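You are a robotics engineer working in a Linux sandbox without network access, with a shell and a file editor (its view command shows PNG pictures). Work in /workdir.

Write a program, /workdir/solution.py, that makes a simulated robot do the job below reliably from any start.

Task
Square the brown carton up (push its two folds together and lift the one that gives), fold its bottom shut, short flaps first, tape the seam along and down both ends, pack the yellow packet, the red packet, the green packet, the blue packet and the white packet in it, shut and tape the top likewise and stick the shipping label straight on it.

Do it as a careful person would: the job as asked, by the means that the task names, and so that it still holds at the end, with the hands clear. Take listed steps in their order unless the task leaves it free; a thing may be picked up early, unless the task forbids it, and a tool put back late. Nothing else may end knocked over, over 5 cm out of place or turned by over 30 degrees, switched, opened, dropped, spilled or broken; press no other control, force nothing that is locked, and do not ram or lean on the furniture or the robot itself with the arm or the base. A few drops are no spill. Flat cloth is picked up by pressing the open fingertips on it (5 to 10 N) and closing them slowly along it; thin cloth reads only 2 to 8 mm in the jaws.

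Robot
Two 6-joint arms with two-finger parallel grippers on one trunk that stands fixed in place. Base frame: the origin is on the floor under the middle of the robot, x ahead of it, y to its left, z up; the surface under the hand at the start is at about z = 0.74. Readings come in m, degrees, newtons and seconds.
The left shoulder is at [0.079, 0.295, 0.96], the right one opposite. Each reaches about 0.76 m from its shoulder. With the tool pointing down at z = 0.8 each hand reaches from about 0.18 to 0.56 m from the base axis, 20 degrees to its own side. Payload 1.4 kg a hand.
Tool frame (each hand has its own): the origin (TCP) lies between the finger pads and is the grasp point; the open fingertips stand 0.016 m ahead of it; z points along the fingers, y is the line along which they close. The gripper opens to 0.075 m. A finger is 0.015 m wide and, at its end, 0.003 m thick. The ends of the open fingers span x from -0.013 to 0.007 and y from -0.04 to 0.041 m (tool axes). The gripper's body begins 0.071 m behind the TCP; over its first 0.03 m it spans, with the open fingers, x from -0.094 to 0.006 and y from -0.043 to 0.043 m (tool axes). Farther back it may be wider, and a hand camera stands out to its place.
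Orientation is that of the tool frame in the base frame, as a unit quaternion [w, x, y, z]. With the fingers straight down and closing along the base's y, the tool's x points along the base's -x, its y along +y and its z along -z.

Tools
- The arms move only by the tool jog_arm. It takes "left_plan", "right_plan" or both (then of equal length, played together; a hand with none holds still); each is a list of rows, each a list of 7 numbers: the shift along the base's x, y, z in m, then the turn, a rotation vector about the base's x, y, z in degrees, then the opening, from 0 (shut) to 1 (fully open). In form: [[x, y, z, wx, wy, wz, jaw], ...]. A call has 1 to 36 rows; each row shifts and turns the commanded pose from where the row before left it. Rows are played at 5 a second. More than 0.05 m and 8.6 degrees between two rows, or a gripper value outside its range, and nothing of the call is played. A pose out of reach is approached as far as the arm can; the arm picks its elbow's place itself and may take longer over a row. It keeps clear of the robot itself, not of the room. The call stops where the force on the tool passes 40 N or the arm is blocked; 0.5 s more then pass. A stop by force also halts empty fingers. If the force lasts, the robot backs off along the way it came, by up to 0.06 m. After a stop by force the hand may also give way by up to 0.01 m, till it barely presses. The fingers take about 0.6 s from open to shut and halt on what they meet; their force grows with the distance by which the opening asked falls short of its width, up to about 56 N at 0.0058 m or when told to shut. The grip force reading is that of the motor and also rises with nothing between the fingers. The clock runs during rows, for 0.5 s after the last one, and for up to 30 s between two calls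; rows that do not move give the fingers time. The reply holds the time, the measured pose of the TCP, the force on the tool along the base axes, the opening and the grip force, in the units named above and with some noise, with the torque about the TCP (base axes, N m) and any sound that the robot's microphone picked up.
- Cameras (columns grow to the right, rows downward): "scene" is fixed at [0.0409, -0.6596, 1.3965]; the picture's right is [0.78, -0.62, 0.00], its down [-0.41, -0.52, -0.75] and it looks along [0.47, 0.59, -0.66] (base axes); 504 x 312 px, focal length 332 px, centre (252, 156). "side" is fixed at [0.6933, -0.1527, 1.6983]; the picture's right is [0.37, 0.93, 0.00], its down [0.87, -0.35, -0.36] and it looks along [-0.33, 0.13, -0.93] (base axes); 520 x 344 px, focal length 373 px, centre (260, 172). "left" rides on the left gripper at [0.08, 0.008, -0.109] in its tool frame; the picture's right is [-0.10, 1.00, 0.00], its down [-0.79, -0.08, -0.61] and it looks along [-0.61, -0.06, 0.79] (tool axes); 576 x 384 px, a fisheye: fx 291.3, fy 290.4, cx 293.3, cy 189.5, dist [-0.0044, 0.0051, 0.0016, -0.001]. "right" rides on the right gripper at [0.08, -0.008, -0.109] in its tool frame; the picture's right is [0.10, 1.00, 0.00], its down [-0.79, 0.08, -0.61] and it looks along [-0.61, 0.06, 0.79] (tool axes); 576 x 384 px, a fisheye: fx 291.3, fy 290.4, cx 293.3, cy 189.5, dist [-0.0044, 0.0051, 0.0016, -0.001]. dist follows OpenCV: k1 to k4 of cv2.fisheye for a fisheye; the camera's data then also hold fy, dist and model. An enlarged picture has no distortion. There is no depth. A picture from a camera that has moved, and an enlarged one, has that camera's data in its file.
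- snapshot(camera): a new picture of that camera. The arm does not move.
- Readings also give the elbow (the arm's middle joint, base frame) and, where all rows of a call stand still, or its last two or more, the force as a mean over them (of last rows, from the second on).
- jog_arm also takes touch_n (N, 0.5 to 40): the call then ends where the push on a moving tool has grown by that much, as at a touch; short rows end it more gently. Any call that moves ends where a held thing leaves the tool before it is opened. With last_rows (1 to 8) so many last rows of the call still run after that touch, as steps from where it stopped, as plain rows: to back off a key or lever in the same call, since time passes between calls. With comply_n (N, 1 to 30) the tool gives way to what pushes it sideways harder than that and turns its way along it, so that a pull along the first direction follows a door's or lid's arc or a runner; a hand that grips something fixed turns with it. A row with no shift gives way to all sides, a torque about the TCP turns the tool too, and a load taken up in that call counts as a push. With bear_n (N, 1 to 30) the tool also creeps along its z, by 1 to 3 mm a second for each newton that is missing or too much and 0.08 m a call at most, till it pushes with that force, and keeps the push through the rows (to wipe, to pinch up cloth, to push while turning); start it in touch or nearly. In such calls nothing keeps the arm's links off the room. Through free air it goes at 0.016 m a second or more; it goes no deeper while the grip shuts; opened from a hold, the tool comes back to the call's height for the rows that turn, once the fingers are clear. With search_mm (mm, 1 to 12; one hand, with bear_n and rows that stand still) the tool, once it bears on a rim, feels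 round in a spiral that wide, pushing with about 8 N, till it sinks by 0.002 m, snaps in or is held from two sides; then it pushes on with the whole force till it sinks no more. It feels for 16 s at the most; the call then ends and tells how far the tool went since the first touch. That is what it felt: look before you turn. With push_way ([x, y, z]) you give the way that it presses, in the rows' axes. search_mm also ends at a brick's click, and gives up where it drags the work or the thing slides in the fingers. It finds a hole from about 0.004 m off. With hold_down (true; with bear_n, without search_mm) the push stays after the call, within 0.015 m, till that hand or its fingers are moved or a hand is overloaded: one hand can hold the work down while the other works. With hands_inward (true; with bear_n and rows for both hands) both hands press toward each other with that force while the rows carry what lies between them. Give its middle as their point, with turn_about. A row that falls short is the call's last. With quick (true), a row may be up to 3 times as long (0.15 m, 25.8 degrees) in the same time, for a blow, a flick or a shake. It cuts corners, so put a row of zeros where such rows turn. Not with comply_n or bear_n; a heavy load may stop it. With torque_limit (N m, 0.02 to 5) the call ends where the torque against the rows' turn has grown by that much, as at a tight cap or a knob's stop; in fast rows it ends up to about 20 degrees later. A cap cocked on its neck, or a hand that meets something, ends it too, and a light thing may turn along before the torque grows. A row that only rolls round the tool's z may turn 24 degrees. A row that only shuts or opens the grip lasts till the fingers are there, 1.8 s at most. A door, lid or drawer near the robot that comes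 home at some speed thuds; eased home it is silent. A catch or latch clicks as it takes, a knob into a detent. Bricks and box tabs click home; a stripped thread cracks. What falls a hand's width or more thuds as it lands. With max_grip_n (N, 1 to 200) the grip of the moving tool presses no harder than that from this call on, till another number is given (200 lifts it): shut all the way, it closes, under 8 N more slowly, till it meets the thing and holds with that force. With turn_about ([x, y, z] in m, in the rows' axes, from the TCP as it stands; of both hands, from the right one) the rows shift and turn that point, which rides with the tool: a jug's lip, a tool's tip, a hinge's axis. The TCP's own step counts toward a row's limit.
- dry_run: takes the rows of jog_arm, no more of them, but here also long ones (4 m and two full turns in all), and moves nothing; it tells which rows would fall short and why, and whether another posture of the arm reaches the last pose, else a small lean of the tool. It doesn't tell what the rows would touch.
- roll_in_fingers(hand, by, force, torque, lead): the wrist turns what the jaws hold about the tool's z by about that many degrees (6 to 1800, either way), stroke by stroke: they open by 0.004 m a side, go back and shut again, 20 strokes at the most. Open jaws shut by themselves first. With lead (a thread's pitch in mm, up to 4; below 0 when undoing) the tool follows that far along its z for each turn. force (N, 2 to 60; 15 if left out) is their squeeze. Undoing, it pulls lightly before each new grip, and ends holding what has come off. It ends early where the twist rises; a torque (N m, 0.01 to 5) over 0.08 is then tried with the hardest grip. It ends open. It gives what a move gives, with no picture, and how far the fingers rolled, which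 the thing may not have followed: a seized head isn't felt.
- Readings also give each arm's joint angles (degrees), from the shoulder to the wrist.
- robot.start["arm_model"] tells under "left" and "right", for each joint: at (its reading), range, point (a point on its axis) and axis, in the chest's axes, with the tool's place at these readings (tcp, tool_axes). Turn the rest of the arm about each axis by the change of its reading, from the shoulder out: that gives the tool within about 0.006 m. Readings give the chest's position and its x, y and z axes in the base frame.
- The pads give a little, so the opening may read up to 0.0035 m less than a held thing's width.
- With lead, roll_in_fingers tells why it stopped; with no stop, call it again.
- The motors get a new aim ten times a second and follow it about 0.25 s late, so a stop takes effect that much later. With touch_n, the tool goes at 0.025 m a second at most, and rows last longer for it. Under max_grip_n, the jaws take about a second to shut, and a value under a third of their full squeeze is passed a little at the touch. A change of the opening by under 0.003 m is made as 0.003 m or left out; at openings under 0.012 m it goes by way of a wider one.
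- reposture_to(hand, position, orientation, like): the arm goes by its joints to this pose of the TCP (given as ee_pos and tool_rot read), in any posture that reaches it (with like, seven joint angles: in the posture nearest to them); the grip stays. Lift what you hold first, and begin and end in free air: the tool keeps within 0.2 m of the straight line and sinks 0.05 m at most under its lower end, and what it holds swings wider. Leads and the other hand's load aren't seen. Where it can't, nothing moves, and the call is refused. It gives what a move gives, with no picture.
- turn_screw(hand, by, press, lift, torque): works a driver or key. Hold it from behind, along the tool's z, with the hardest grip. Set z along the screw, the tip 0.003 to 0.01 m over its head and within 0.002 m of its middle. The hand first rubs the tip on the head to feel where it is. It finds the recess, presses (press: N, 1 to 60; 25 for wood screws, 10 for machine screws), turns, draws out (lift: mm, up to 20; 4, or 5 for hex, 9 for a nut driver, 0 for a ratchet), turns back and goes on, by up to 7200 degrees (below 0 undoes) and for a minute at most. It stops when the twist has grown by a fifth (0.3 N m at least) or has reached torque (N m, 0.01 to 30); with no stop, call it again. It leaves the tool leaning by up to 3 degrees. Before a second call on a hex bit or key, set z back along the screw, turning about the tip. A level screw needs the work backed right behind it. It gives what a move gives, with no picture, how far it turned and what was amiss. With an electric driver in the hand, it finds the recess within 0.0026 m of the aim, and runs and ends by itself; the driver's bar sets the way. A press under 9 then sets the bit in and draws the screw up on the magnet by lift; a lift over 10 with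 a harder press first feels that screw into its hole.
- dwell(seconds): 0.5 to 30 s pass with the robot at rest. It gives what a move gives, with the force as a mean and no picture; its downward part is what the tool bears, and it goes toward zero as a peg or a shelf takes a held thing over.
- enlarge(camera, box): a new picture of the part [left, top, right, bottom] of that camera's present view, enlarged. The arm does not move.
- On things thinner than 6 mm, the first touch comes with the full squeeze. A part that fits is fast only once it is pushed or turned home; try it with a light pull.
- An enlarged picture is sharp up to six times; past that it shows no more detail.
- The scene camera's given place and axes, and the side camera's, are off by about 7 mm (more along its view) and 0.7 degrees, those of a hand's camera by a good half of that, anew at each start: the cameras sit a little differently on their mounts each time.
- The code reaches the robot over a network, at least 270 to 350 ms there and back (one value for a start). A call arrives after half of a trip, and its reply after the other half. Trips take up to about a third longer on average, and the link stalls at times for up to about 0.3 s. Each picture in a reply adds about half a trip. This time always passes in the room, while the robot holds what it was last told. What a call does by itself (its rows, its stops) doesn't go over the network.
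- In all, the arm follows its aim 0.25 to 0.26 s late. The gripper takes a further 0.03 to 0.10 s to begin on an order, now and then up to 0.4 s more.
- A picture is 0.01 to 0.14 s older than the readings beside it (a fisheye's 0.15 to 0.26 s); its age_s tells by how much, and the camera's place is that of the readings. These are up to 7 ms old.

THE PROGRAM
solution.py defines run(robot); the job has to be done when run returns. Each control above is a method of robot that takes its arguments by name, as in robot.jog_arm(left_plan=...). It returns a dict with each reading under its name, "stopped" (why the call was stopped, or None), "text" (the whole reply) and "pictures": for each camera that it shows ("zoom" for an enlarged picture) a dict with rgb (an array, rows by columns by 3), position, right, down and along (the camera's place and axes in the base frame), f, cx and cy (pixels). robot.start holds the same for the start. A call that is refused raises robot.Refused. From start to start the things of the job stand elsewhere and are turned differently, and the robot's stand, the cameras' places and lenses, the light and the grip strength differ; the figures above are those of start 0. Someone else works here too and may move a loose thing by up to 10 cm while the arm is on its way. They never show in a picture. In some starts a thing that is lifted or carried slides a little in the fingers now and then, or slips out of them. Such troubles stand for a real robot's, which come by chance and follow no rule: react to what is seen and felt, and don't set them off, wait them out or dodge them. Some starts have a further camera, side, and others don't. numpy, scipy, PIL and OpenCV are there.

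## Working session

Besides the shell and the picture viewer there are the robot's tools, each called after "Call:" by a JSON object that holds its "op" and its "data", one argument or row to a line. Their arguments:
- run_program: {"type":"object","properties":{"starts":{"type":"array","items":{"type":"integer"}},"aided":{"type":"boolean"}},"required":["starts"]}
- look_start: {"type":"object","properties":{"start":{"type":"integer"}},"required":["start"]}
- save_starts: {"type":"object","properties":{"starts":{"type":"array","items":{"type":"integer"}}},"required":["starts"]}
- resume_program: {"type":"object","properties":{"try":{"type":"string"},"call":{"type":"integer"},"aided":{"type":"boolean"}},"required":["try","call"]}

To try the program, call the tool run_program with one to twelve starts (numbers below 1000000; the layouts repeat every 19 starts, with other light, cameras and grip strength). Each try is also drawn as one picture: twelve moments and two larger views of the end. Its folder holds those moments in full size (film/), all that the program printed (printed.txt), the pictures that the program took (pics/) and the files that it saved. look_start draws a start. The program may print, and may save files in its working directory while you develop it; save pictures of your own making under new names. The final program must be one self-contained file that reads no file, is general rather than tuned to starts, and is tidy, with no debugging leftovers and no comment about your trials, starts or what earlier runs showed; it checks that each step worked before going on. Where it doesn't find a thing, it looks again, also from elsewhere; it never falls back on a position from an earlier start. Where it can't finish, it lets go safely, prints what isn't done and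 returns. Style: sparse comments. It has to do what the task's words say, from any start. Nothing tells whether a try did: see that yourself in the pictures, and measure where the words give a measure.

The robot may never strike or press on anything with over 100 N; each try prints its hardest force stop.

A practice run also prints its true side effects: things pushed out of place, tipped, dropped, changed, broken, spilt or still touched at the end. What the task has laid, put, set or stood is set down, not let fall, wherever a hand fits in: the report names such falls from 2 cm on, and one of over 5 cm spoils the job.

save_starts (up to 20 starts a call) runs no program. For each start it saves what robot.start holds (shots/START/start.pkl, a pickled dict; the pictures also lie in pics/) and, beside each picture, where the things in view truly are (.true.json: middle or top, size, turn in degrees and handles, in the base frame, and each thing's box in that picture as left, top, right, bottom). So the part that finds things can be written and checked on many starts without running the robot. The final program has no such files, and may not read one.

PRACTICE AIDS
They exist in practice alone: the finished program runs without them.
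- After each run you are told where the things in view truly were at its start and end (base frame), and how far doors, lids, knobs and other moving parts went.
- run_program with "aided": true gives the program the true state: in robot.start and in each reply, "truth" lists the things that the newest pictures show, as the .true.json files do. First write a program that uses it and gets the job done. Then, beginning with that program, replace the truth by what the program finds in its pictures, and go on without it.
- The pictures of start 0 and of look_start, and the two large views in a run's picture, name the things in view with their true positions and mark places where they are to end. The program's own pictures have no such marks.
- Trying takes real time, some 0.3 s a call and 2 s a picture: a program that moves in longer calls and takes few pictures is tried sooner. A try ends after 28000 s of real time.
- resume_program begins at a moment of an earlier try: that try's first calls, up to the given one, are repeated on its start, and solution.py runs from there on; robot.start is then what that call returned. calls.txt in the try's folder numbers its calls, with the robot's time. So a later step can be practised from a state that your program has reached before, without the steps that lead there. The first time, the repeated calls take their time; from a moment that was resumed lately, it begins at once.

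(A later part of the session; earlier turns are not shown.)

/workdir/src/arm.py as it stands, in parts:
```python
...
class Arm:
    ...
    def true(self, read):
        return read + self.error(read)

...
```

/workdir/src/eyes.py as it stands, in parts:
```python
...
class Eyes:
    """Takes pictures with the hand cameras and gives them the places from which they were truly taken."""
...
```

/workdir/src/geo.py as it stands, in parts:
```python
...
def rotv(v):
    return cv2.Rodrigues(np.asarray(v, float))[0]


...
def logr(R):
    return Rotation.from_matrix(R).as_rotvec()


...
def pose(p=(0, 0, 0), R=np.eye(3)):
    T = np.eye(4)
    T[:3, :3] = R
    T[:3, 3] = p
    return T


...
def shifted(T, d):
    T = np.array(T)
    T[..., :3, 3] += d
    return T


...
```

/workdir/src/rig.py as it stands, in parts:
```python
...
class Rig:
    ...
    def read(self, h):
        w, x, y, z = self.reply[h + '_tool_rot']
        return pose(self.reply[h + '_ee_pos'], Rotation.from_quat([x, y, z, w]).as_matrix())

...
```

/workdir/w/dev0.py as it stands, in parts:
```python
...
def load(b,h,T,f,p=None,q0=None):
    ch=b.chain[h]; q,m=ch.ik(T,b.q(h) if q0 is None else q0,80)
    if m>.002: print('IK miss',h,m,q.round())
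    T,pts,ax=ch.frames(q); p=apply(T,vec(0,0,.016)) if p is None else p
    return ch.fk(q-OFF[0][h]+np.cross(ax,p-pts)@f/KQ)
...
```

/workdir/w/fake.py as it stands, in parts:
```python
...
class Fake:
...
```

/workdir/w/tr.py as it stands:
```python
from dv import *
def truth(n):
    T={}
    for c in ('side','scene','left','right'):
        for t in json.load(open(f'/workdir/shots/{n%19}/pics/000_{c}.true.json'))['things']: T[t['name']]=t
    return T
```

```bash
cd /workdir; cat src/rig.py src/eyes.py
```

```text
from arm import *

# ---------------------------------------------------------------- motion

NO_BALLS = np.zeros((0, 4))
PARK = {h: pose((0.27, -0.47 * SIDE[h], 1.0), DOWN) for h in HANDS}


class Press:
    """A tool pose at which a point (the fingertip if none is given) is to exert a force."""

    def __init__(self, T, force, point=None):
        self.T, self.force = T, force
        self.point = apply(T, FINGERTIP) if point is None else point


class Load:
    """What a hand carries, in its tool frame."""

    def __init__(self, balls=NO_BALLS, weight=0.0, middle=np.zeros(3)):
        self.balls, self.weight, self.middle = balls, weight, middle


class Rig:
    """Both arms. Poses given and returned are true ones; the joints' offsets are allowed for here."""

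    def __init__(self, robot):
        self.robot, self.reply = robot, robot.start
        self.arm = {h: Arm(h, self.reply['arm_model'][h], vec(*self.reply['chest position'])) for h in HANDS}
        self.sent = {h: self.read(h) for h in HANDS}
        self.unsure = {h: False for h in HANDS}
        self.jaw = {h: min(self.opening(h), STROKE) for h in HANDS}
        self.load = {h: Load() for h in HANDS}
        self.things = {}
        self.heard = []

    def call(self, name, **args):
        try:
            reply = getattr(self.robot, name)(**args)
        except self.robot.Refused as refusal:
            raise Trouble(f'{name} was refused: {refusal}') from None
        if 'left_ee_pos' in reply:
            self.reply = reply
        self.heard += re.findall(r'heard: (.*)', reply.get('text') or '')
        return reply

    def read(self, h):
        w, x, y, z = self.reply[h + '_tool_rot']
        return pose(self.reply[h + '_ee_pos'], Rotation.from_quat([x, y, z, w]).as_matrix())

    def joints(self, h):
        return self.arm[h].true(self.arm[h].ik(self.read(h))[0])

    def aimed(self, h):
        return self.arm[h].true(self.arm[h].ik(self.sent[h])[0])

    def tool(self, h):
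        return self.arm[h].fk(self.joints(h))

    def opening(self, h):
        return self.reply[h + '_opening']

    def force(self, h):
        return vec(*self.reply[h + '_ft_force'])

    def lead(self, h, q):
        arm, load = self.arm[h], self.load[h]
        return arm.give(q, apply(arm.fk(q), load.middle), Z * load.weight) if load.weight else 0

    def command(self, h, goal):
        arm = self.arm[h]
        T = goal.T if isinstance(goal, Press) else goal
        q, margin = arm.ik(T)
        if margin < 1:
            near = arm.nearest(T, keep=1.5)
            q, margin = arm.ik(near)
            if margin < 0 or angle(T, near) > 20:
                raise Trouble(f'the {h} hand cannot reach {T[:3, 3].round(3)}')
        lead = self.lead(h, q) + (arm.give(q, goal.point, goal.force) if isinstance(goal, Press) else 0)
        return arm.fk(arm.motor(q, lead))

    def play(self, paths, jaw=None, step=0.03, turn=7.0, hold=0, **options):
        """Plays commanded poses, the same number for each hand; True if it ended at a touch."""
        self.jaw.update({h: w for h, w in (jaw or {}).items() if w is not None})
        track = {h: [self.sent[h]] for h in paths}
        for ends in zip(*paths.values()):
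            legs = [(h, track[h][-1], end) for h, end in zip(paths, ends)]
            n = max(max(norm((b - a)[:3, 3]) / step, angle(a, b) / turn, 1) for _, a, b in legs)
            n = math.ceil(n - 1e-6)
            for h, a, b in legs:
                track[h] += [blend(a, b, (k + 1) / n) for k in range(n)]
        for h in track:
            track[h] += track[h][-1:] * hold
        for first in range(0, len(next(iter(track.values()))) - 1, 36):
            plans = {}
            for h, poses in track.items():
                part = poses[first:first + 37]
                plans[h + '_plan'] = [[*map(float, (b - a)[:3, 3]), *map(float, np.degrees(logr(b[:3, :3] @ a[:3, :3].T))),
                                       float(min(1.0, self.jaw[h] / STROKE))] for a, b in zip(part, part[1:])]
                self.sent[h] = part[-1]
            reply = self.call('jog_arm', **plans, **options)
            short = re.search(r'.*out of reach.*', reply['text'])
            if reply['stopped'] or short:
                for h in track:
                    self.sent[h], self.unsure[h] = self.read(h), True
                if 'touch_n' in options and not short and 'limit' not in reply['stopped']:
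                    return True
                raise Trouble(reply['stopped'] or short.group())
        return False

    def move(self, h, goals, jaw=None, **options):
        goals = goals if isinstance(goals, list) else [goals]
        return self.play({h: [self.command(h, g) for g in goals]}, {h: jaw}, **options)

    def move_both(self, pairs, **options):
        return self.play({h: [self.command(h, pair[k]) for pair in pairs] for k, h in enumerate(HANDS)}, **options)

    def grip(self, h, jaw, force=None, hold=3):
        options = {} if force is None else {'max_grip_n': force}
        self.play({h: [self.sent[h]]}, {h: jaw}, hold=hold, **options)
        return self.opening(h)

    def settle(self, h, T, within=0.002):
        """Takes out what the soft joints trail; for free air."""
        now = self.tool(h)
        if norm((T - now)[:3, 3]) > within:
            self.play({h: [pose(self.sent[h][:3, 3] + 0.8 * (T - now)[:3, 3], self.sent[h][:3, :3])]})

    def boxes(self, ignore=()):
        return [box for name, boxes in self.things.items() if name not in ignore for box in boxes]

    def room(self, h, q, jaw=None, ignore=(), other=True, load=None):
        """Clearance of the arm at joints q from the table, the things, the trunk and the other arm."""
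        arm, load = self.arm[h], self.load[h].balls if load is None else load
        hull = arm.balls(q)
        fine = arm.balls(q, np.vstack([hand_balls(self.jaw[h] if jaw is None else jaw), load]))[..., 4:, :]
        room = np.minimum(box_gap(fine, self.boxes(ignore)), (fine[..., 2] - fine[..., 3]).min(-1) - TABLE)
        room = np.minimum(room, trunk_gap(np.concatenate([hull[..., 4:, :], fine[..., 11:, :]], -2)))
        if other:
            o = OTHER[h]
            theirs = self.arm[o].balls(self.aimed(o), np.vstack([HULL_BALLS, self.load[o].balls]))
            room = np.minimum(room, gap(arm.balls(q, np.vstack([HULL_BALLS, load])), theirs) - 0.02)
        return room

    def route(self, h, a, b, margin, **what):
        """A list of postures from a to b with free straight joint moves between them, or None."""
        arm, ends = self.arm[h], np.array([a, b])
        at_ends = self.room(h, ends, **what)

        def free(p, q):
            path = np.linspace(p, q, int(np.abs(q - p).max() / 2.5) + 2)
            allowed = (at_ends - 0.002 + 0.0006 * np.abs(path[:, None] - ends).max(-1)).min(-1)
            return (self.room(h, path, **what) >= np.minimum(allowed, margin)).all()

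        if free(a, b):
            return [a, b]
        rng = np.random.default_rng(0)
        away = [arm.nearest(shifted(backed(T, back), Z * up)) for T in arm.fk(ends)
                for back, up in ((0.04, 0), (0.1, 0), (0, 0.04), (0, 0.09), (0, 0.15), (0, 0.22), (0.05, 0.1))]
        away, reach = arm.ik(np.array(away))
        wild = a + rng.uniform(0, 1, (400, 1)) * (b - a) + rng.normal(0, 1, (400, 6)) * (20, 25, 25, 30, 25, 25)
        wild = wild[(arm.margin(wild) > 6) & (wild[:, 2] > 35) & (np.abs(wild[:, 4] - 90) < 70)]
        wild = wild[(np.abs(arm.ik(arm.fk(wild))[0] - wild).max(-1) < 1) & (arm.fk(wild)[:, 2, 2] < 0)]
        nodes = np.vstack([ends, away[reach > 2], wild[self.room(h, wild, **what) > margin + 0.01][:70]])
        cost = norm((nodes[:, None] - nodes) * (1.5, 1.5, 1, 0.7, 0.7, 0.4)) + 8
        known = set()
        for _ in range(400):
            before = dijkstra(cost, directed=False, indices=1, return_predecessors=True)[1]
            if before[0] < 0:
                break
            chain = [0]
            while chain[-1] != 1:
                chain.append(before[chain[-1]])
            for i, j in zip(chain, chain[1:]):
                if (i, j) not in known and not free(nodes[i], nodes[j]):
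                    cost[i, j] = cost[j, i] = 0
                    break
                known.add((i, j))
            else:
                return list(nodes[chain])
        return None

    def travel(self, h, goal, jaw=None, ignore=(), step=0.045, hold=0):
        """Goes round everything to a pose or a posture."""
        arm = self.arm[h]
        if goal.shape == (4, 4):
            goal, margin = arm.ik(arm.nearest(goal, keep=2))
            if margin < 0:
                raise Trouble(f'the {h} hand cannot get there')
        what = dict(jaw=max(self.opening(h), jaw or 0), ignore=ignore)
        for margin in (0.025, 0.01, 0.002):
            route = self.route(h, self.joints(h), goal, margin, **what)
            if route:
                break
        else:
            raise Trouble(f'no free way for the {h} hand')
        poses = []
        for p, q in zip(route, route[1:]):
            line = np.linspace(p, q, 60)
            line = arm.fk(arm.motor(line, self.lead(h, line)))
            last = line[0]
            for T, after in zip(line[1:], line[2:]):
                if norm((after - last)[:3, 3]) > step or angle(after, last) > 8:
                    poses.append(T)
                    last = T
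            poses.append(line[-1])
        self.play({h: poses}, {h: jaw}, step=0.049, turn=8.5, hold=hold)
        if self.unsure[h]:
            x, y, z, w = map(float, Rotation.from_matrix(self.sent[h][:3, :3]).as_quat())
            self.call('reposture_to', hand=h, position=[*map(float, self.sent[h][:3, 3])], orientation=[w, x, y, z],
                      like=[*map(float, self.reply[h + '_joint angles'])])
            self.unsure[h] = False

    def travel_both(self, pair, jaws=(None, None), ignore=()):
        goals, jaws = dict(zip(HANDS, pair)), dict(zip(HANDS, jaws))
        postures = {h: self.arm[h].ik(goals[h])[0] for h in HANDS}
        apart = {h: gap(self.arm[h].balls(postures[h]), self.arm[OTHER[h]].balls(self.aimed(OTHER[h]))) for h in HANDS}
        first = max(HANDS, key=apart.get)
        if apart[first] < 0.04:
            self.park(OTHER[first])
        for h in (first, OTHER[first]):
            self.travel(h, goals[h], jaws[h], ignore)

    def park(self, h, jaw=None):
        if norm((self.tool(h) - PARK[h])[:3, 3]) > 0.03:
            self.travel(h, PARK[h], jaw)
from rig import *

# ---------------------------------------------------------------- cameras

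LOOKING_POSTURES = np.array([
    [-21, -33, 160, 18, 48, 64], [-17, 35, 89, 73, 41, 109], [40, 54, 42, 63, 86, 72], [66, -21, 159, 12, 152, -72],
    [68, 0, 145, -15, 139, -103], [56, 27, 93, 73, 121, -103], [24, 30, 66, 78, 69, -104],
    [-18, -28, 110, 69, 74, -91], [-25, 5, 85, 72, 90, 0]], float)
KNOWN_TOPS = ((0.012, 0.004), (0.034, 0.001), (0.075, 0.002))


class Picture:
    """An image with its camera; T is the camera's pose (x right, y down, z along)."""

    def __init__(self, name, data):
        self.name, self.rgb = name, np.ascontiguousarray(data['rgb'])
        self.h, self.w = self.rgb.shape[:2]
        U, _, V = np.linalg.svd(np.column_stack([data['right'], data['down'], data['along']]))
        self.T = pose(data['position'], U @ V)
        self.f = vec(data['f'], data.get('fy', data['f']))
        self.c = vec(data['cx'], data['cy']) - 0.5
        self.k = np.array(data['dist']) if data.get('model') == 'fisheye' else None
        self.hidden = self.grey = self.state = self.colours = None

    def bend(self, th):
        t2 = th * th
        return th * (1 + t2 * (self.k[0] + t2 * (self.k[1] + t2 * (self.k[2] + t2 * self.k[3]))))

    def project(self, P):
        C = (P - self.T[:3, 3]) @ self.T[:3, :3]
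        if self.k is None:
            return C[..., :2] / np.maximum(C[..., 2:], 1e-3) * self.f + self.c
        r = np.hypot(C[..., 0], C[..., 1]) + 1e-12
        th = np.minimum(np.arctan2(r, C[..., 2]), 1.9)
        return C[..., :2] * (self.bend(th) / r)[..., None] * self.f + self.c

    def bearings(self, uv):
        m = (uv - self.c) / self.f
        if self.k is None:
            return unit(np.concatenate([m, np.ones_like(m[..., :1])], -1))
        r = norm(m) + 1e-12
        th = r.copy()
        for _ in range(4):
            th += r - self.bend(th)
        return np.concatenate([m * (np.sin(th) / r)[..., None], np.cos(th)[..., None]], -1)

    def inside(self, uv, border=0):
        return ((uv >= border) & (uv <= (self.w - 1 - border, self.h - 1 - border))).all(-1)

    def sample(self, image, uv):
        return image[np.clip(np.rint(uv[..., 1]), 0, self.h - 1).astype(int),
                     np.clip(np.rint(uv[..., 0]), 0, self.w - 1).astype(int)]

    def shows(self, P):
        uv = self.project(P)
        return self.inside(uv, 2) & ~self.sample(self.hidden, uv)

    def from_above(self, image, corner, shape, res):
        """The image laid on a level grid that starts at corner (rows along x), and where that shows the room."""
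        coarse = (shape[0] // 4, shape[1] // 4)
        plane = corner + np.pad((grid(*map(np.arange, coarse)) * 4 + 1.5) * res, ((0, 0), (0, 1))).reshape(*coarse, 3)
        uv = cv2.resize(self.project(plane).astype(np.float32), shape[::-1])
        return cv2.remap(image, uv, None, cv2.INTER_LINEAR), cv2.remap(np.uint8(~self.hidden), uv, None, cv2.INTER_NEAREST)

    def hide(self, groups):
        """Marks the pixels behind the convex hull of each group of spheres."""
        mask = np.zeros((self.h, self.w), np.uint8)
        turns = np.linspace(0, 2 * np.pi, 12, endpoint=False)[:, None]
        for balls in groups:
            ray = balls[:, :3] - self.T[:3, 3]
            seen = ray @ self.T[:3, 2] > np.maximum(0.025, balls[:, 3])
            if seen.any():
                a = unit(np.cross(ray[seen], self.T[:3, 0]))[:, None]
                b = np.cross(unit(ray[seen])[:, None], a)
                rim = balls[seen, None, :3] + (a * np.cos(turns) + b * np.sin(turns)) * balls[seen, None, 3:]
                uv = np.clip(self.project(rim).reshape(-1, 2), -5000, 5000)
                cv2.fillConvexPoly(mask, cv2.convexHull(uv.astype(np.int32)), 1)
        if self.k is not None:
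            cv2.circle(mask, tuple(int(c) for c in self.c), int(self.f[0] * 1.08) + 100, 1, 200)
        self.hidden = mask > 0


class Eyes:
    """Takes pictures with the hand cameras and gives them the places from which they were truly taken."""

    def __init__(self, rig):
        self.rig = rig
        self.mount = {h: inv(rig.read(h)) @ Picture(h, rig.reply['pictures'][h]).T for h in HANDS}
        self.grey = {h: None for h in HANDS}

    def take(self, h):
        rig = self.rig
        for _ in range(4):
            before = rig.read(h)
            picture = Picture(h, rig.call('snapshot', camera=h)['pictures'][h])
            if angle(before, rig.read(h)) < 0.12 and norm((before - rig.read(h))[:3, 3]) < 0.0005:
                break
        picture.state = {k: (rig.arm[k].ik(rig.read(k))[0], rig.opening(k), rig.load[k].balls) for k in HANDS}
        self.locate(picture)
        return picture

    def locate(self, picture):
        groups, n = [], len(FINGER_BALLS)
        for h, (q, opening, load) in picture.state.items():
            arm, own = self.rig.arm[h], picture.name == h
            if own:
                picture.T = arm.fk(arm.true(q)) @ self.mount[h]
            B = arm.balls(arm.true(q), np.vstack([hand_balls(opening), load])) + (0, 0, 0, 0.003 if own else 0.008)
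            hand = B[15 + 2 * n:]
            groups += [B[k:k + 2] for k in range(14)] + [B[15:15 + n], B[15 + n:15 + 2 * n], hand[:10], hand[9:11]]
            groups += [hand[k:k + 1] for k in range(15, len(hand))] + ([] if own else [hand[10:15]])
        picture.hide(groups)
        picture.grey = self.grey[picture.name]

    def calibrate(self, pictures):
        """Finds the joints' offsets, the cameras' mounts and the table's grey from views of the table."""
        drawn = dict(self.mount)
        x = self.adjust(pictures, drawn, np.zeros(24), tracks(pictures, TABLE + 0.022, 0.1, 0.003, 0.045))
        self.adjust(pictures, drawn, x, [t for top, doubt in KNOWN_TOPS for t in tracks(pictures, TABLE + top, doubt, 0.00125, 0.01)])
        table = np.pad(grid(np.arange(0.3, 0.6, 0.01), np.arange(-0.55, 0.15, 0.01)), ((0, 0), (0, 1))) + Z * TABLE
        for h in HANDS:
            seen = np.vstack([p.sample(p.rgb, p.project(table))[p.shows(table)] for p in pictures if p.name == h]) + 4.0
            seen = seen[(seen.mean(1) > 70) & (seen.mean(1) < 205)]
            warmth = seen[:, 0] / seen[:, 2]
            self.grey[h] = np.median(seen[np.abs(warmth / np.percentile(warmth, 20) - 1) < 0.06], 0)
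        for p in pictures:
            self.locate(p)

    def adjust(self, pictures, drawn, x, found):
        """Bundle adjustment over the offsets and the mounts (x, in units of their spread)."""
        arms = self.rig.arm
        view, point, bearing = map(np.array, zip(*[(k, n, b) for n, (_, _, seen) in enumerate(found) for k, b in seen]))
        start, doubt = np.array([t[0] for t in found]), np.array([t[1] for t in found])
        joints = [arms[p.name].true(p.state[p.name][0]) - arms[p.name].offset for p in pictures]

        def model(x):
            x = x.reshape(2, 12) * (2, 0.6, 0.6, 3, 2, 3, 0.004, 0.004, 0.005, 0.007, 0.007, 0.007)
            return {h: (x[k, :6], drawn[h] @ pose(x[k, 6:9], rotv(x[k, 9:]))) for k, h in enumerate(HANDS)}

        def cameras(x):
            M = model(x)
            return np.array([arms[p.name].fk(q + M[p.name][0]) @ M[p.name][1] for p, q in zip(pictures, joints)])

        points = start.copy()
        for turn in range(18):
            T = cameras(x)
            if turn % 6 == 0:
                moved = [cameras(x + 0.01 * e) for e in np.eye(len(x))]
                slope = np.stack([np.c_[(M - T)[:, :3, 3], logr(M[:, :3, :3] @ T[:, :3, :3].transpose(0, 2, 1))]
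                                  for M in moved], -1) / 0.01
            d = points[point] - T[view, :3, 3]
            u, ray = unit(d), np.einsum('nij,nj->ni', T[view, :3, :3], bearing)
            miss, slack = (u - ray) * 300, max(1, 20 * 0.7 ** turn)
            weight = 0.7 / np.sqrt(1 + (norm(miss) / slack) ** 2)[:, None]
            Jp = (np.eye(3) - u[:, :, None] * u[:, None]) * (300 * weight / norm(d)[:, None])[..., None]
            Jr = np.cross(ray[:, None], -np.eye(3)) * 300 * weight[..., None]
            Jx, e = np.concatenate([-Jp, Jr], 2) @ slope[view], miss * weight
            held = 10 + Z * (1 / (doubt ** 2 + ((points - start)[:, 2] / slack) ** 2))[:, None]
            V, W, g = held[:, None] * np.eye(3), np.zeros((len(points), 3, len(x))), (points - start) * held
            np.add.at(V, point, Jp.transpose(0, 2, 1) @ Jp)
            np.add.at(W, point, Jp.transpose(0, 2, 1) @ Jx)
            np.add.at(g, point, np.einsum('nij,ni->nj', Jp, e))
            V, J = np.linalg.inv(V), Jx.reshape(-1, len(x))
            VW = V @ W
            H = J.T @ J - W.reshape(-1, len(x)).T @ VW.reshape(-1, len(x)) + 9 * np.eye(len(x))
            dx = -np.linalg.solve(H, J.T @ e.ravel() - np.einsum('nik,ni->k', VW, g) + 9 * x)
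            x = x + dx
            points -= np.einsum('nij,nj->ni', V, g) + VW @ dx
        for h, (offset, mount) in model(x).items():
            arms[h].offset, self.mount[h] = offset, mount
        for p in pictures:
            self.locate(p)
        self.agreeing = np.bincount(view, norm(miss) < 2, len(pictures))
        self.dbg = view, point, norm(miss), points, start
        return x


def tracks(pictures, z, doubt, res, reach):
    """Patches at height z that show in several pictures, as (place, doubt of its height, [(picture, bearing)])."""
    corner, shape = vec(0.1, -0.72, z), (4 * int(0.18 / res), 4 * int(0.28 / res))
    half, search = 11, round(reach / res)
    flats, usable = zip(*[p.from_above(p.rgb, corner, shape, res) for p in pictures])
    flats = [cv2.GaussianBlur(f, (0, 0), 0.8) for f in flats]
    usable = np.array([cv2.erode(m, np.ones((2 * half + 1,) * 2), borderValue=0) for m in usable])
    cells = corner + np.pad(grid(np.arange(0, shape[0], 4), np.arange(0, shape[1], 4)) * res, ((0, 0), (0, 1)))
    sharp = np.array([cv2.resize(np.float32((p.T[2, 3] - z) / norm(cells - p.T[:3, 3]) ** 2).reshape(shape[0] // 4, -1),
                                 shape[::-1]) for p in pictures]) * usable
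    best, found = sharp.argmax(0), []
    for k, flat in enumerate(flats):
        strength = cv2.cornerMinEigenVal(flat[..., 2], 9) * ((best == k) & (sharp[k] > 1.5))
        peaks = np.argwhere((strength == cv2.dilate(strength, np.ones((11, 11)))) & (strength > 4e-5))
        for r, c in peaks[np.argsort(-strength[tuple(peaks.T)])][:60]:
            patch, place, seen = flat[r - half:r + half + 1, c - half:c + half + 1], corner + vec(r, c, 0) * res, []
            if min(r, c, shape[0] - 1 - r, shape[1] - 1 - c) < half + search:
                continue
            for j in np.flatnonzero(sharp[:, r, c] > 0.9):
                n = half + search
                fit = cv2.matchTemplate(flats[j][r - n:r + n + 1, c - n:c + n + 1], patch, cv2.TM_CCOEFF_NORMED)
                a, b = np.unravel_index(fit.argmax(), fit.shape)
                if fit[a, b] > 0.8 and 0 < min(a, b) and max(a, b) < 2 * search and usable[j, r + a - search, c + b - search]:
                    fine = [(v[0] - v[2]) / (2 * (v[0] + v[2]) - 4 * v[1] - 1e-9) for v in (fit[a - 1:a + 2, b], fit[a, b - 1:b + 2])]
                    at = place + vec(a - search + fine[0], b - search + fine[1], 0) * res
                    seen.append((j, unit((at - pictures[j].T[:3, 3]) @ pictures[j].T[:3, :3])))
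            if len(seen) >= max(3, 0.45 * np.sum(sharp[:, r, c] > 0.9)):
                found.append((place, doubt, seen))
    return found
```

```bash
cd /workdir; cat src/shapes.py src/sight.py; cd w; cat t41.py t33.py t38.py ld.py dv.py fake.py dog.py
```

```text
from eyes import *

# ---------------------------------------------------------------- shapes

COLOURS = ('yellow', 'red', 'green', 'blue', 'white')
PACKET = vec(0.095, 0.05, 0.034)
HALF_LONG, HALF_SHORT, HALF_HIGH, FLAP = 0.1238, 0.088, 0.0505, 0.085
FLAT = vec(0.414, 0.272, 0.011)
LABEL, FEEDER = vec(0.076, 0.114), vec(0.12, 0.118, 0.075)
ROLL, ROLLER = vec(0.035, 0.009, 0), vec(0.139, -0.05, 0)
GUN_BOXES = (((0.035, 0.009, 0), (0.106, 0.106, 0.058)), ((-0.087, -0.017, -0.003), (0.134, 0.024, 0.052)),
             ((0.118, -0.036, 0), (0.07, 0.055, 0.058)))


def rectangle(x0, x1, y0, y1, z):
    return np.array([(x0, y0, z), (x1, y0, z), (x1, y1, z), (x0, y1, z)])


def circle(middle, radius, n=16):
    return np.array([middle + radius * level(360 * k / n) for k in range(n)])


def traced(corners, n):
    """A polygon with n points to each edge, so that it bends with the fisheye."""
    s = (np.arange(n) / n)[:, None]
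    return (corners[:, None] * (1 - s) + np.roll(corners, -1, 0)[:, None] * s).reshape(-1, 3)


def prism(top, height, n=3):
    low = top - Z * height
    sides = [np.array([top[k - 1], top[k], low[k], low[k - 1]]) for k in range(len(top))]
    return [traced(p, n) for p in [top] + sides]


def block(size, middle=np.zeros(3), n=3):
    x, y, z = np.asarray(size) / 2
    return prism(rectangle(-x, x, -y, y, z) + middle, 2 * z, n)


def packet_shape(colour, size=None):
    """Layers of (what shows there, polygons); without a size the packet lies print up."""
    body = block(PACKET if size is None else size)
    layers = [(colour + ' top', body[:1])] + ([] if colour == 'white' else [(colour + ' side', body)])
    if size is None:
        stripe = traced(rectangle(-0.0475, 0.0475, -0.025, -0.014, 0.017), 3)
        layers += [('red' if colour in ('yellow', 'white') else 'white', [stripe]),
                   ('disc', [circle(vec(-0.03, 0.006, 0.017), 0.013)])]
    return layers


def carton_shape(upper=(0, 0), lower=(0, 0), shear=0):
    """The carton about the middle of its walls, z along the tube; flap angles are (short, long)."""
    side = vec(sin(shear), cos(shear), 0) * HALF_SHORT
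    corners = [-HALF_LONG * X - side, HALF_LONG * X - side, HALF_LONG * X + side, -HALF_LONG * X + side]
    plates = []
    for k in range(4):
        a, b = corners[k], corners[(k + 1) % 4]
        along = unit(b - a)
        plates.append(np.array([a, b, b, a]) + np.outer((1, 1, -1, -1), Z * HALF_HIGH))
        for up, angles in ((1, upper), (-1, lower)):
            bent = angles[1 - k % 2]
            foot = np.array([a + along * 0.005, b - along * 0.005]) + Z * up * (HALF_HIGH + 0.001)
            plates.append(np.vstack([foot, foot[::-1] + FLAP * (Z * up * cos(bent) + np.cross(Z, along) * sin(bent))]))
    return [('card', [traced(p, 6) for p in plates])]


FLAT_SHAPE = [('card', block(FLAT, n=10))]
GUN_SHAPE = [('red', [circle(ROLL + Z * 0.027, 0.037)] + block((0.13, 0.02, 0.034), vec(-0.089, -0.017, 0))),
             ('roll', prism(circle(ROLL + Z * 0.024, 0.053), 0.048, 1))]
LABEL_SHAPE = [('paper', [traced(rectangle(-0.038, 0.038, -0.057, 0.057, 0), 4)]),
               ('feeder', block((0.116, 0.1, 0.075), vec(0, 0.033, -0.0375)))]
from shapes import *

# ---------------------------------------------------------------- finding things

TINTS = {'card': (57, 15, 0.28, 1.5), 'red': (3, 24, 0.5, 3), 'yellow': (80, 10, 0.55, 3), 'green': (135, 35, 0.32, 3),
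         'blue': (-138, 35, 0.3, 3), 'disc': (61, 9, 0.42, 0.88), 'tape': (64, 12, 0.68, 3)}


def ramp(value, middle, width):
    return np.clip((value - middle) / width + 0.5, 0, 1)


class Colours:
    """How well each pixel of a picture goes with each kind of surface, from 0 to 1."""

    def __init__(self, picture):
        rgb = (picture.rgb + np.float32(4)) / np.float32(picture.grey)
        a, b = np.log(rgb[..., 0] / rgb[..., 1]), np.log(rgb[..., 1] / rgb[..., 2])
        self.hue, self.strength, self.light = np.degrees(np.arctan2(b, a)), np.hypot(a, b), rgb.mean(-1)
        plain = np.float32((self.strength < 0.09) & (self.light > 0.45) & (self.light < 1.25) & ~picture.hidden)
        wide = [cv2.blur(cv2.blur(m, (41, 41)), (41, 41)) for m in (plain * self.light, plain)]
        self.above_table = self.light * (wide[1] + 0.02) / (wide[0] + 0.02)

    def share(self, kind):
        if kind in TINTS:
            hue, span, least, most = TINTS[kind]
            return (ramp(-np.abs(wrap(self.hue - hue)), -span, 6) * ramp(self.strength, least, 0.12)
                    * ramp(-self.strength, -most, 0.1) * ramp(self.light, 0.16, 0.06))
        if kind == 'white':
            return ramp(self.above_table, 1.2, 0.12) * ramp(-self.strength, -0.4, 0.15)
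        if kind == 'paper':
            return cv2.morphologyEx(ramp(self.light, 0.95, 0.3) * ramp(-self.strength, -0.3, 0.1), cv2.MORPH_CLOSE, np.ones((5, 5)))
        if kind == 'feeder':
            return np.maximum(ramp(-self.light, -0.55, 0.15) * ramp(-self.strength, -0.45, 0.1), self.share('white'))
        if kind == 'roll':
            return np.minimum(self.share('tape') + self.share('red'), 1)
        colour, face = kind.split()
        parts = [colour, 'disc', 'red' if colour in ('yellow', 'white') else 'white']
        own = np.minimum(sum(map(self.share, parts)), 1)
        return cv2.morphologyEx(own, cv2.MORPH_CLOSE, np.ones((3, 3) if face == 'top' else (7, 7)))


def evidence(picture, kind):
    if picture.colours is None:
        picture.colours = Colours(picture)
    return np.float32(2 * picture.colours.share(kind) - 1) * ~picture.hidden


def paint(mask, picture, polygons, corner=0):
    uv = np.clip(picture.project(np.vstack(polygons)) - corner, -3000, 3000)
    for part in np.split(np.rint(uv * 16).astype(np.int32), np.cumsum([len(p) for p in polygons[:-1]], dtype=int)):
        cv2.fillPoly(mask, [part], 1, shift=4)
    return mask


def moved(shape, T):
    return [(kind, [apply(T, p) for p in polygons]) for kind, polygons in shape]


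class Window:
    """The part of a picture round a shape; polygons that are given as unknown speak neither for nor against it."""

    def __init__(self, picture, shape, reach, unknown):
        points = np.vstack([p for _, polygons in shape for p in polygons])
        uv, border = picture.project(points), 12 + 300 * reach / norm(points - picture.T[:3, 3]).min()
        self.picture = picture
        self.lo = np.clip(uv.min(0) - border, 0, (picture.w - 1, picture.h - 1)).astype(int)
        hi = np.clip(uv.max(0) + border, self.lo + 1, (picture.w, picture.h)).astype(int)
        part = np.s_[self.lo[1]:hi[1], self.lo[0]:hi[0]]
        self.known = np.float32(~picture.hidden[part])
        if unknown:
            self.known *= 1 - paint(np.zeros_like(self.known), picture, unknown, self.lo)
        self.maps = [evidence(picture, kind)[part] * self.known for kind, _ in shape]

    def masks(self, shape):
        return [paint(np.zeros_like(self.known), self.picture, polygons, self.lo) for _, polygons in shape]

    def score(self, shape):
        return sum(np.vdot(mask, m) for mask, m in zip(self.masks(shape), self.maps))

    def tally(self, shape):
        """For each layer: evidence and pixels along the inside of its outline, and along the outside."""
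        out = []
        for mask, m in zip(self.masks(shape), self.maps):
            outside = cv2.dilate(mask, np.ones((13, 13))) - cv2.dilate(mask, np.ones((3, 3)))
            inside = cv2.erode(mask, np.ones((3, 3))) - cv2.erode(mask, np.ones((13, 13)))
            out.append([np.vdot(zone, values) for zone in (inside, outside) for values in (m, self.known)])
        return np.array(out)


def fit(pictures, shape_at, start, steps, unknown=()):
    """The numbers near start for which shape_at(numbers) fits the pictures best, and how well (-1 to 1)."""
    start, steps = np.array(start, float), np.array(steps, float)
    windows = [Window(p, shape_at(start), 3 * steps[0], unknown) for p in pictures]
    x = np.zeros(len(start))

    def cost(x):
        shape = shape_at(start + x * steps)
        return 3 * x @ x - sum(w.score(shape) for w in windows)

    for size in (1, -0.3):
        simplex = x + size * np.vstack([0 * x, np.eye(len(x))])
        x = minimize(cost, x, method='Nelder-Mead',
                     options=dict(initial_simplex=simplex, xatol=0.03, fatol=1e9, maxfev=50 * len(x))).x
    tally = sum(w.tally(shape_at(start + x * steps)) for w in windows)
    inside, outside = tally[:, 0] / (tally[:, 1] + 30), tally[:, 2] / (tally[:, 3] + 30)
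    return start + x * steps, float(np.mean(inside - outside) / 2)


SEARCH_CORNER, SEARCH_SHAPE, SEARCH_RES = vec(0.06, -0.78, 0), (200, 320), 0.004


def fused(pictures, kind, z):
    """The evidence of all pictures, laid on the level at height z."""
    total, count = np.zeros(SEARCH_SHAPE, np.float32), np.full(SEARCH_SHAPE, 0.3, np.float32)
    for p in pictures:
        flat, seen = p.from_above(evidence(p, kind), SEARCH_CORNER + Z * z, SEARCH_SHAPE, SEARCH_RES)
        cells = SEARCH_CORNER[:2] + np.moveaxis(np.indices(SEARCH_SHAPE), 0, -1) * SEARCH_RES
        weight = seen * np.clip(2 - 0.8 * norm(cells - p.T[:2, 3]) / max(p.T[2, 3] - z, 0.01), 0, 1)
        total += flat * weight
        count += weight
    return total / count


def search(pictures, shape, z, yaws=range(0, 360, 10), count=3):
    """The likeliest (x, y, yaw) of a shape whose origin is at height z, anywhere on the table."""
    half = int(max(norm(np.vstack(polygons)[:, :2]).max() for _, polygons in shape) / SEARCH_RES) + 5
    maps, scores = [fused(pictures, kind, z + polygons[0][:, 2].mean()) for kind, polygons in shape], []
    for yaw in yaws:
        scores.append(0)
        for (_, polygons), m in zip(moved(shape, placed(0, 0, 0, yaw)), maps):
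            mask = np.zeros((2 * half + 1,) * 2, np.float32)
            for p in polygons:
                cv2.fillPoly(mask, [np.rint((p[:, 1::-1] / SEARCH_RES + half) * 16).astype(np.int32)], 1, shift=4)
            ring = cv2.dilate(mask, np.ones((7, 7))) - mask
            scores[-1] += cv2.filter2D(m, -1, mask / mask.sum() - 0.5 * ring / ring.sum(), borderType=cv2.BORDER_CONSTANT)
    scores, found = np.array(scores), []
    for _ in range(count):
        k, r, c = np.unravel_index(scores.argmax(), scores.shape)
        found.append(vec(*SEARCH_CORNER[:2] + vec(r, c) * SEARCH_RES, yaws[k]))
        scores[:, max(r - 10, 0):r + 10, max(c - 10, 0):c + 10] = -9
    return found


def best_views(pictures, shape, count):
    points = np.vstack([polygons[0] for _, polygons in shape])
    worth = [np.mean(p.shows(points) * (p.T[2, 3] - points[:, 2]) / norm(points - p.T[:3, 3]) ** 2) for p in pictures]
    return [pictures[k] for k in np.argsort(worth)[::-1][:count] if worth[k] > 0.2 * max(worth)]
from ld import *
from scipy.optimize import least_squares
OUT=pickle.load(open('free2.pkl','rb')); rig=Rig(Fake(0)); M0=Eyes(rig).mount; arms=rig.arm
sp=np.r_[2,1,1,3,2,3,[.004]*3,[.007]*3,[.01]*3]
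for base in(0,1):
  R=[]
  for o in OUT:
    for i,h in enumerate(HANDS):
        Q=np.array(o['q'][9*i:9*i+9]); TT=o['true'][9*i:9*i+9]; arm=arms[h]
        def res(z):
            x=z*sp; C=shifted(arm.fk(arm.true(Q)+x[:6])@M0[h]@pose(x[6:9],rotv(x[9:12])),x[12:]*base)
            return np.r_[((C-TT)[:,:3,3]*1000/1.5).ravel(),np.degrees(logr(C[:,:3,:3]@TT[:,:3,:3].transpose(0,2,1))).ravel()/.25,z]
        r=least_squares(res,np.zeros(15)); x=r.x*sp; R.append(r.fun[:54])
        ref=arm.ik(pose((.33,-.2*SIDE[h],.9),DOWN))[0]; e=(arm.fk(ref+x[:6])-arm.fk(ref))[:3,3]
        print('%3d'%o['n'],h[0],x[:6].round(1),'m',(x[6:9]*1000).round(),'b',(x[12:]*1000*base).round(),'tip',(e*1000).round(),'rms %.2f %.2f'%(r.fun[:27].std()*1.5,r.fun[27:54].std()*.25))
  R=np.array(R); print(R.std())
print((R.mean(0)[:27].reshape(9,3)*1.5).round(1).T,(R.mean(0)[27:].reshape(9,3)*.25).round(2).T)
from ld import *
import eyes
ims=[]
for d in sorted(glob.glob('../runs/06[12]_*')):
    n=int(d.split('start')[1]); rig,E,P=calpics(d); t0=time.process_time()
    adj=E.adjust
    def a2(*a):
        x=adj(*a); view,point,miss,pts,st=E.dbg
        print('    n',len(pts),'med',[round(float(np.median(miss[view==k])),1) if (view==k).any() else 0 for k in range(18)],[rig.arm[h].offset.round(1).tolist() for h in HANDS]); return x
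    E.adjust=a2; E.calibrate(P); del E.adjust
    view,point,miss,pts,st=E.dbg
    print(n,'cpu %.1f'%(time.process_time()-t0),E.agreeing.astype(int),{round(z,3):(int((abs(st[:,2]-z)<1e-6).sum()),round(1000*float(np.median((pts-st)[abs(st[:,2]-z)<1e-6,2])),1)) for z in set(st[:,2].tolist())})
    rig.robot=None; pickle.dump((rig,E,P),open(f'cal{n}.pkl','wb'))
from ld import *
from sight import *
def items():
    for c in COLOURS: yield c+' packet',packet_shape(c),.757,range(0,360,10)
    yield 'shipping label',LABEL_SHAPE,.815,range(0,360,10)
    yield 'red tape gun',GUN_SHAPE,.769,range(0,360,10)
    yield 'brown carton',FLAT_SHAPE,.7465,range(-175,0,5)
if __name__=='__main__':
  for n in map(int,sys.argv[1:]):
    rig,E,P=pickle.load(open(f'cal{n}.pkl','rb')); T=truth2(n); print(n)
    for p in P: p.colours=None
    wood=[traced(rectangle(.1,1,.13,1,.74),10)]
    for name,shape,z,yaws in items():
        t=T.get(name); t0=time.process_time()
        if t is None: continue
        c=np.array(t['centre'][:2])+(level(t['yaw'])[:2]*.085 if 'carton' in name else 0)
        s=search(P,shape,z,yaws,1)[0]; out='  %-8s search %s %4.0f |'%(name[:8],((s[:2]-c)*1000).round(),wrap(s[2]-t['yaw'])); f=lambda x:moved(shape,placed(x[0],x[1],z,x[2]))
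        for h in HANDS:
            V=best_views([p for p in P if p.name==h],f(s),4)
            if not V: continue
            x,q=fit(V,f,s,(.005,.005,4),wood if 'carton' in name else ()); out+=' %s %12s %5.1f q%.2f |'%(h[0],((x[:2]-c)*1000).round(),wrap(x[2]-t['yaw']),q)
        print(out,c.round(2),'%.1fs'%(time.process_time()-t0))
from tr import *
from eyes import *
from fake import Fake
from PIL import Image
def calpics(d):
    """rig, eyes, the 18 calibration pictures of a run dir (uncalibrated)"""
    n=int(d.split('start')[1]); rig=Rig(Fake(n%19)); E=Eyes(rig); P=[]
    fs=sorted(f for f in glob.glob(d+'/pics/*_[lr]*.png') if '/000_' not in f and ('left' in f or 'right' in f))[:18]
    other={'right':PARK['right'],'left':PARK['left']}
    for f in fs:
        h=f.split('_')[-1][:-4]; data=json.load(open(f[:-3]+'json')); data['rgb']=np.array(Image.open(f).convert('RGB'))
        p=Picture(h,data); T={h:p.T@inv(E.mount[h]),OTHER[h]:PARK[OTHER[h]]}
        p.state={k:(rig.arm[k].ik(T[k])[0],.075,NO_BALLS) for k in HANDS}; E.locate(p); P.append(p)
    return rig,E,P
def truth2(n):
    T=truth(n); G=json.load(open('/workdir/w/guns.json')).get(str(n%19))
    if G: T['red tape gun']=dict(centre=[G[0],G[1],.769],yaw=G[2])
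    return T
import sys, pickle, time, json, os, glob
sys.path.insert(0,'/workdir/src'); sys.path.insert(0,'/workdir/w')
import numpy as np, cv2
cv2.setNumThreads(1)
np.set_printoptions(precision=4,suppress=True,linewidth=170)
import dog
from mont import mont
from dv import *
from eyes import *
class Refused(Exception): pass
class Fake:
    Refused=Refused
    def __init__(s,n=0):
        s.start=pickle.load(open(f'/workdir/shots/{n}/start.pkl','rb')); s.n=n; r=Rig(s); s.arm=r.arm; s.c=dict(r.sent); s.t=0; s.j={h:1 for h in HANDS}; s.calls=0
        s.mount={h:inv(s.c[h])@Picture(h,s.start['pictures'][h]).T for h in HANDS}
    def rep(s,txt=''):
        r=dict(stopped=None,text=txt,time_s=s.t,pictures={}); s.calls+=1; s.t+=.4
        for h in HANDS:
            T=s.c[h]; x,y,z,w=Rotation.from_matrix(T[:3,:3]).as_quat()
            r[h+'_ee_pos']=list(T[:3,3]); r[h+'_tool_rot']=[w,x,y,z]; r[h+'_ft_force']=[0,0,0]; r[h+'_opening']=s.j[h]*.075; r[h+'_finger_force']=0; r[h+'_mean force']=[0,0,0]; r[h+'_wrist_torque']=[0,0,0]
            r[h+'_joint angles']=list(np.insert(s.arm[h].ik(T)[0],2,0))
        return r
    def jog_arm(s,left_plan=None,right_plan=None,**kw):
        P={h:p for h,p in(('left',left_plan),('right',right_plan)) if p}
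        for i in range(len(list(P.values())[0])):
            s.t+=.2; N=dict(s.c)
            for h,p in P.items():
                assert len(p)<=36
                r=np.array(p[i]); assert norm(r[:3])<=.05 and norm(r[3:6])<=8.6 and 0<=r[6]<=1,r
                N[h]=pose(s.c[h][:3,3]+r[:3],rotv(np.radians(r[3:6]))@s.c[h][:3,:3]); s.j[h]=r[6]
            Q={h:s.arm[h].ik(N[h]) for h in HANDS}
            for h in P:
                q,m=Q[h]
                if m<-1: return s.rep(f'{h} hand out of reach: row {i+1} q {q.round()}')
                if trunk_gap(s.arm[h].balls(q,hand_balls(s.j[h]*.075))[4:])<-.003: return s.rep(f'{h} hand out of reach: body, row {i+1} q {q.round()}')
            if gap(*[s.arm[h].balls(Q[h][0]) for h in HANDS])<.015: return s.rep(f'hand out of reach: other arm, row {i+1}')
            s.c=N
        s.t+=.5
        return s.rep()
    def dwell(s,seconds): s.t+=seconds; return s.rep()
    def pic(s,camera):
        p=dict(s.start['pictures'][camera])
        if camera in HANDS: T=s.c[camera]@s.mount[camera]; p.update(position=T[:3,3],right=T[:3,0],down=T[:3,1],along=T[:3,2])
        return p
    def snapshot(s,camera): return dict(s.rep(),pictures={camera:s.pic(camera)})
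    def enlarge(s,camera,box): return dict(s.rep(),pictures={'zoom':s.pic(camera)})
    def reposture_to(s,hand,position,orientation,like=None):
        w,x,y,z=orientation; s.c[hand]=pose(position,Rotation.from_quat([x,y,z,w]).as_matrix()); return s.rep()
import threading, time, os, sys, faulthandler
last=[time.time()]
def pet(): last[0]=time.time()
def start(total=900, idle=120):
    t0=time.time(); pet()
    faulthandler.dump_traceback_later(total+30, exit=True)
    def watch():
        while True:
            time.sleep(2)
            if time.time()-t0>total or time.time()-last[0]>idle:
                print('WATCHDOG',time.time()-t0,time.time()-last[0],flush=True); faulthandler.dump_traceback(file=sys.__stderr__); os._exit(3)
    threading.Thread(target=watch,daemon=True).start()
class Petted:
    def __init__(s,robot): s.__dict__['_r']=robot
    def __getattr__(s,n):
        a=getattr(s._r,n)
        if n in('start','Refused'): return a
        def f(**kw):
            pet(); r=a(**kw); pet(); return r
        return f
```

```bash
cd /workdir/w
cat > t42.py <<'E'
from ld import *
from scipy.optimize import least_squares
OUT=pickle.load(open('free2.pkl','rb')); rig=Rig(Fake(0)); M0=Eyes(rig).mount; arms=rig.arm
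sp=np.r_[2,1,1,3,2,3,[.004]*3,[.007]*3,[.01]*3]
D=[]
for o in OUT:
    st=Rig(Fake(o['n']%19))
    for i,h in enumerate(HANDS):
        Q=np.array(o['q'][9*i:9*i+9]); TT=o['true'][9*i:9*i+9]; arm=arms[h]
        def res(z):
            x=z*sp; C=shifted(arm.fk(arm.true(Q)+x[:6])@M0[h]@pose(x[6:9],rotv(x[9:12])),x[12:])
            return np.r_[((C-TT)[:,:3,3]*1000/1.5).ravel(),np.degrees(logr(C[:,:3,:3]@TT[:,:3,:3].transpose(0,2,1))).ravel()/.25,z]
        r=least_squares(res,np.zeros(15)); x=r.x*sp
        row=[]
        for T in (pose((.33,-.2*SIDE[h],.9),DOWN),st.read(h),pose((.33,-.2*SIDE[h],.8),DOWN),pose((.4,-.15*SIDE[h],.85),DOWN),pose((.33,-.2*SIDE[h],.96),DOWN)):
            ref=arm.ik(T)[0]; e=(arm.fk(ref+x[:6])-arm.fk(ref))[:3,3]; row.append((x[12:]+e)*1000)
        D.append(row); print(o['n'],h,st.read(h)[:3,3],row[0].round(1),row[1].round(1))
D=np.array(D); print(D.mean(0),D.std(0))
E
timeout 200 python3 t42.py
```

```text
107 left [0.3093 0.2493 1.0108] [ 3.9 -4.   1.2] [ 4.9 -2.5  1.5]
107 right [ 0.2716 -0.0429  0.9558] [ 2.  -1.   0.1] [-0.1  3.2  0.6]
5 left [0.2733 0.4414 0.9546] [3.  2.7 0.7] [ 4.  -1.   0.5]
5 right [ 0.3426 -0.1968  0.9556] [2.  0.1 0.2] [1.9 0.  0.3]
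20 left [0.3116 0.3342 1.0078] [1.7 1.7 0.2] [3.3 2.7 0. ]
20 right [0.2735 0.016  0.9564] [ 1.1 -2.2  1. ] [ 4.9 -8.   0.4]
22 left [0.3158 0.1086 0.9563] [3.5 2.2 0.8] [2.6 1.2 0.9]
22 right [ 0.3009 -0.1439  1.0016] [0.2 4.3 0.7] [-0.4  6.3  1. ]
23 left [0.3366 0.208  0.9557] [4.2 5.3 1.9] [4.4 4.8 1.8]
23 right [ 0.2814 -0.4256  0.9538] [ 1.5 -0.5  2.3] [0.7 0.8 2.4]
26 left [0.3055 0.1354 0.995 ] [2.6 6.3 2.2] [4.1 7.9 1.7]
26 right [ 0.2957 -0.1553  1.0161] [0.3 3.2 1. ] [-0.3  4.6  1.3]
34 left [0.2869 0.4172 0.9793] [ 2.1 -3.1  0.9] [ 3.1 -2.  -0.5]
34 right [ 0.2936 -0.1599  0.9892] [ 0.3 -1.9  1.2] [ 0.6 -2.6  1.4]
37 left [0.3534 0.485  0.9542] [ 0.6 -1.8  1.3] [-1.7  6.3  2.3]
37 right [ 0.2872 -0.1688  1.0109] [ 1.3 -0.1  0.9] [ 1.2 -0.2  1. ]
[[1.8982 0.6861 1.0403]
 [2.0733 1.3413 1.0286]
 [1.6506 0.7056 1.124 ]
 [1.8957 0.3419 0.9719]
 [2.0595 0.6702 1.0196]] [[1.2267 2.9886 0.6364]
 [2.0538 4.0344 0.7839]
 [1.1649 3.0572 0.6349]
 [1.1052 3.214  0.5915]
 [1.3324 2.9478 0.6533]]
```

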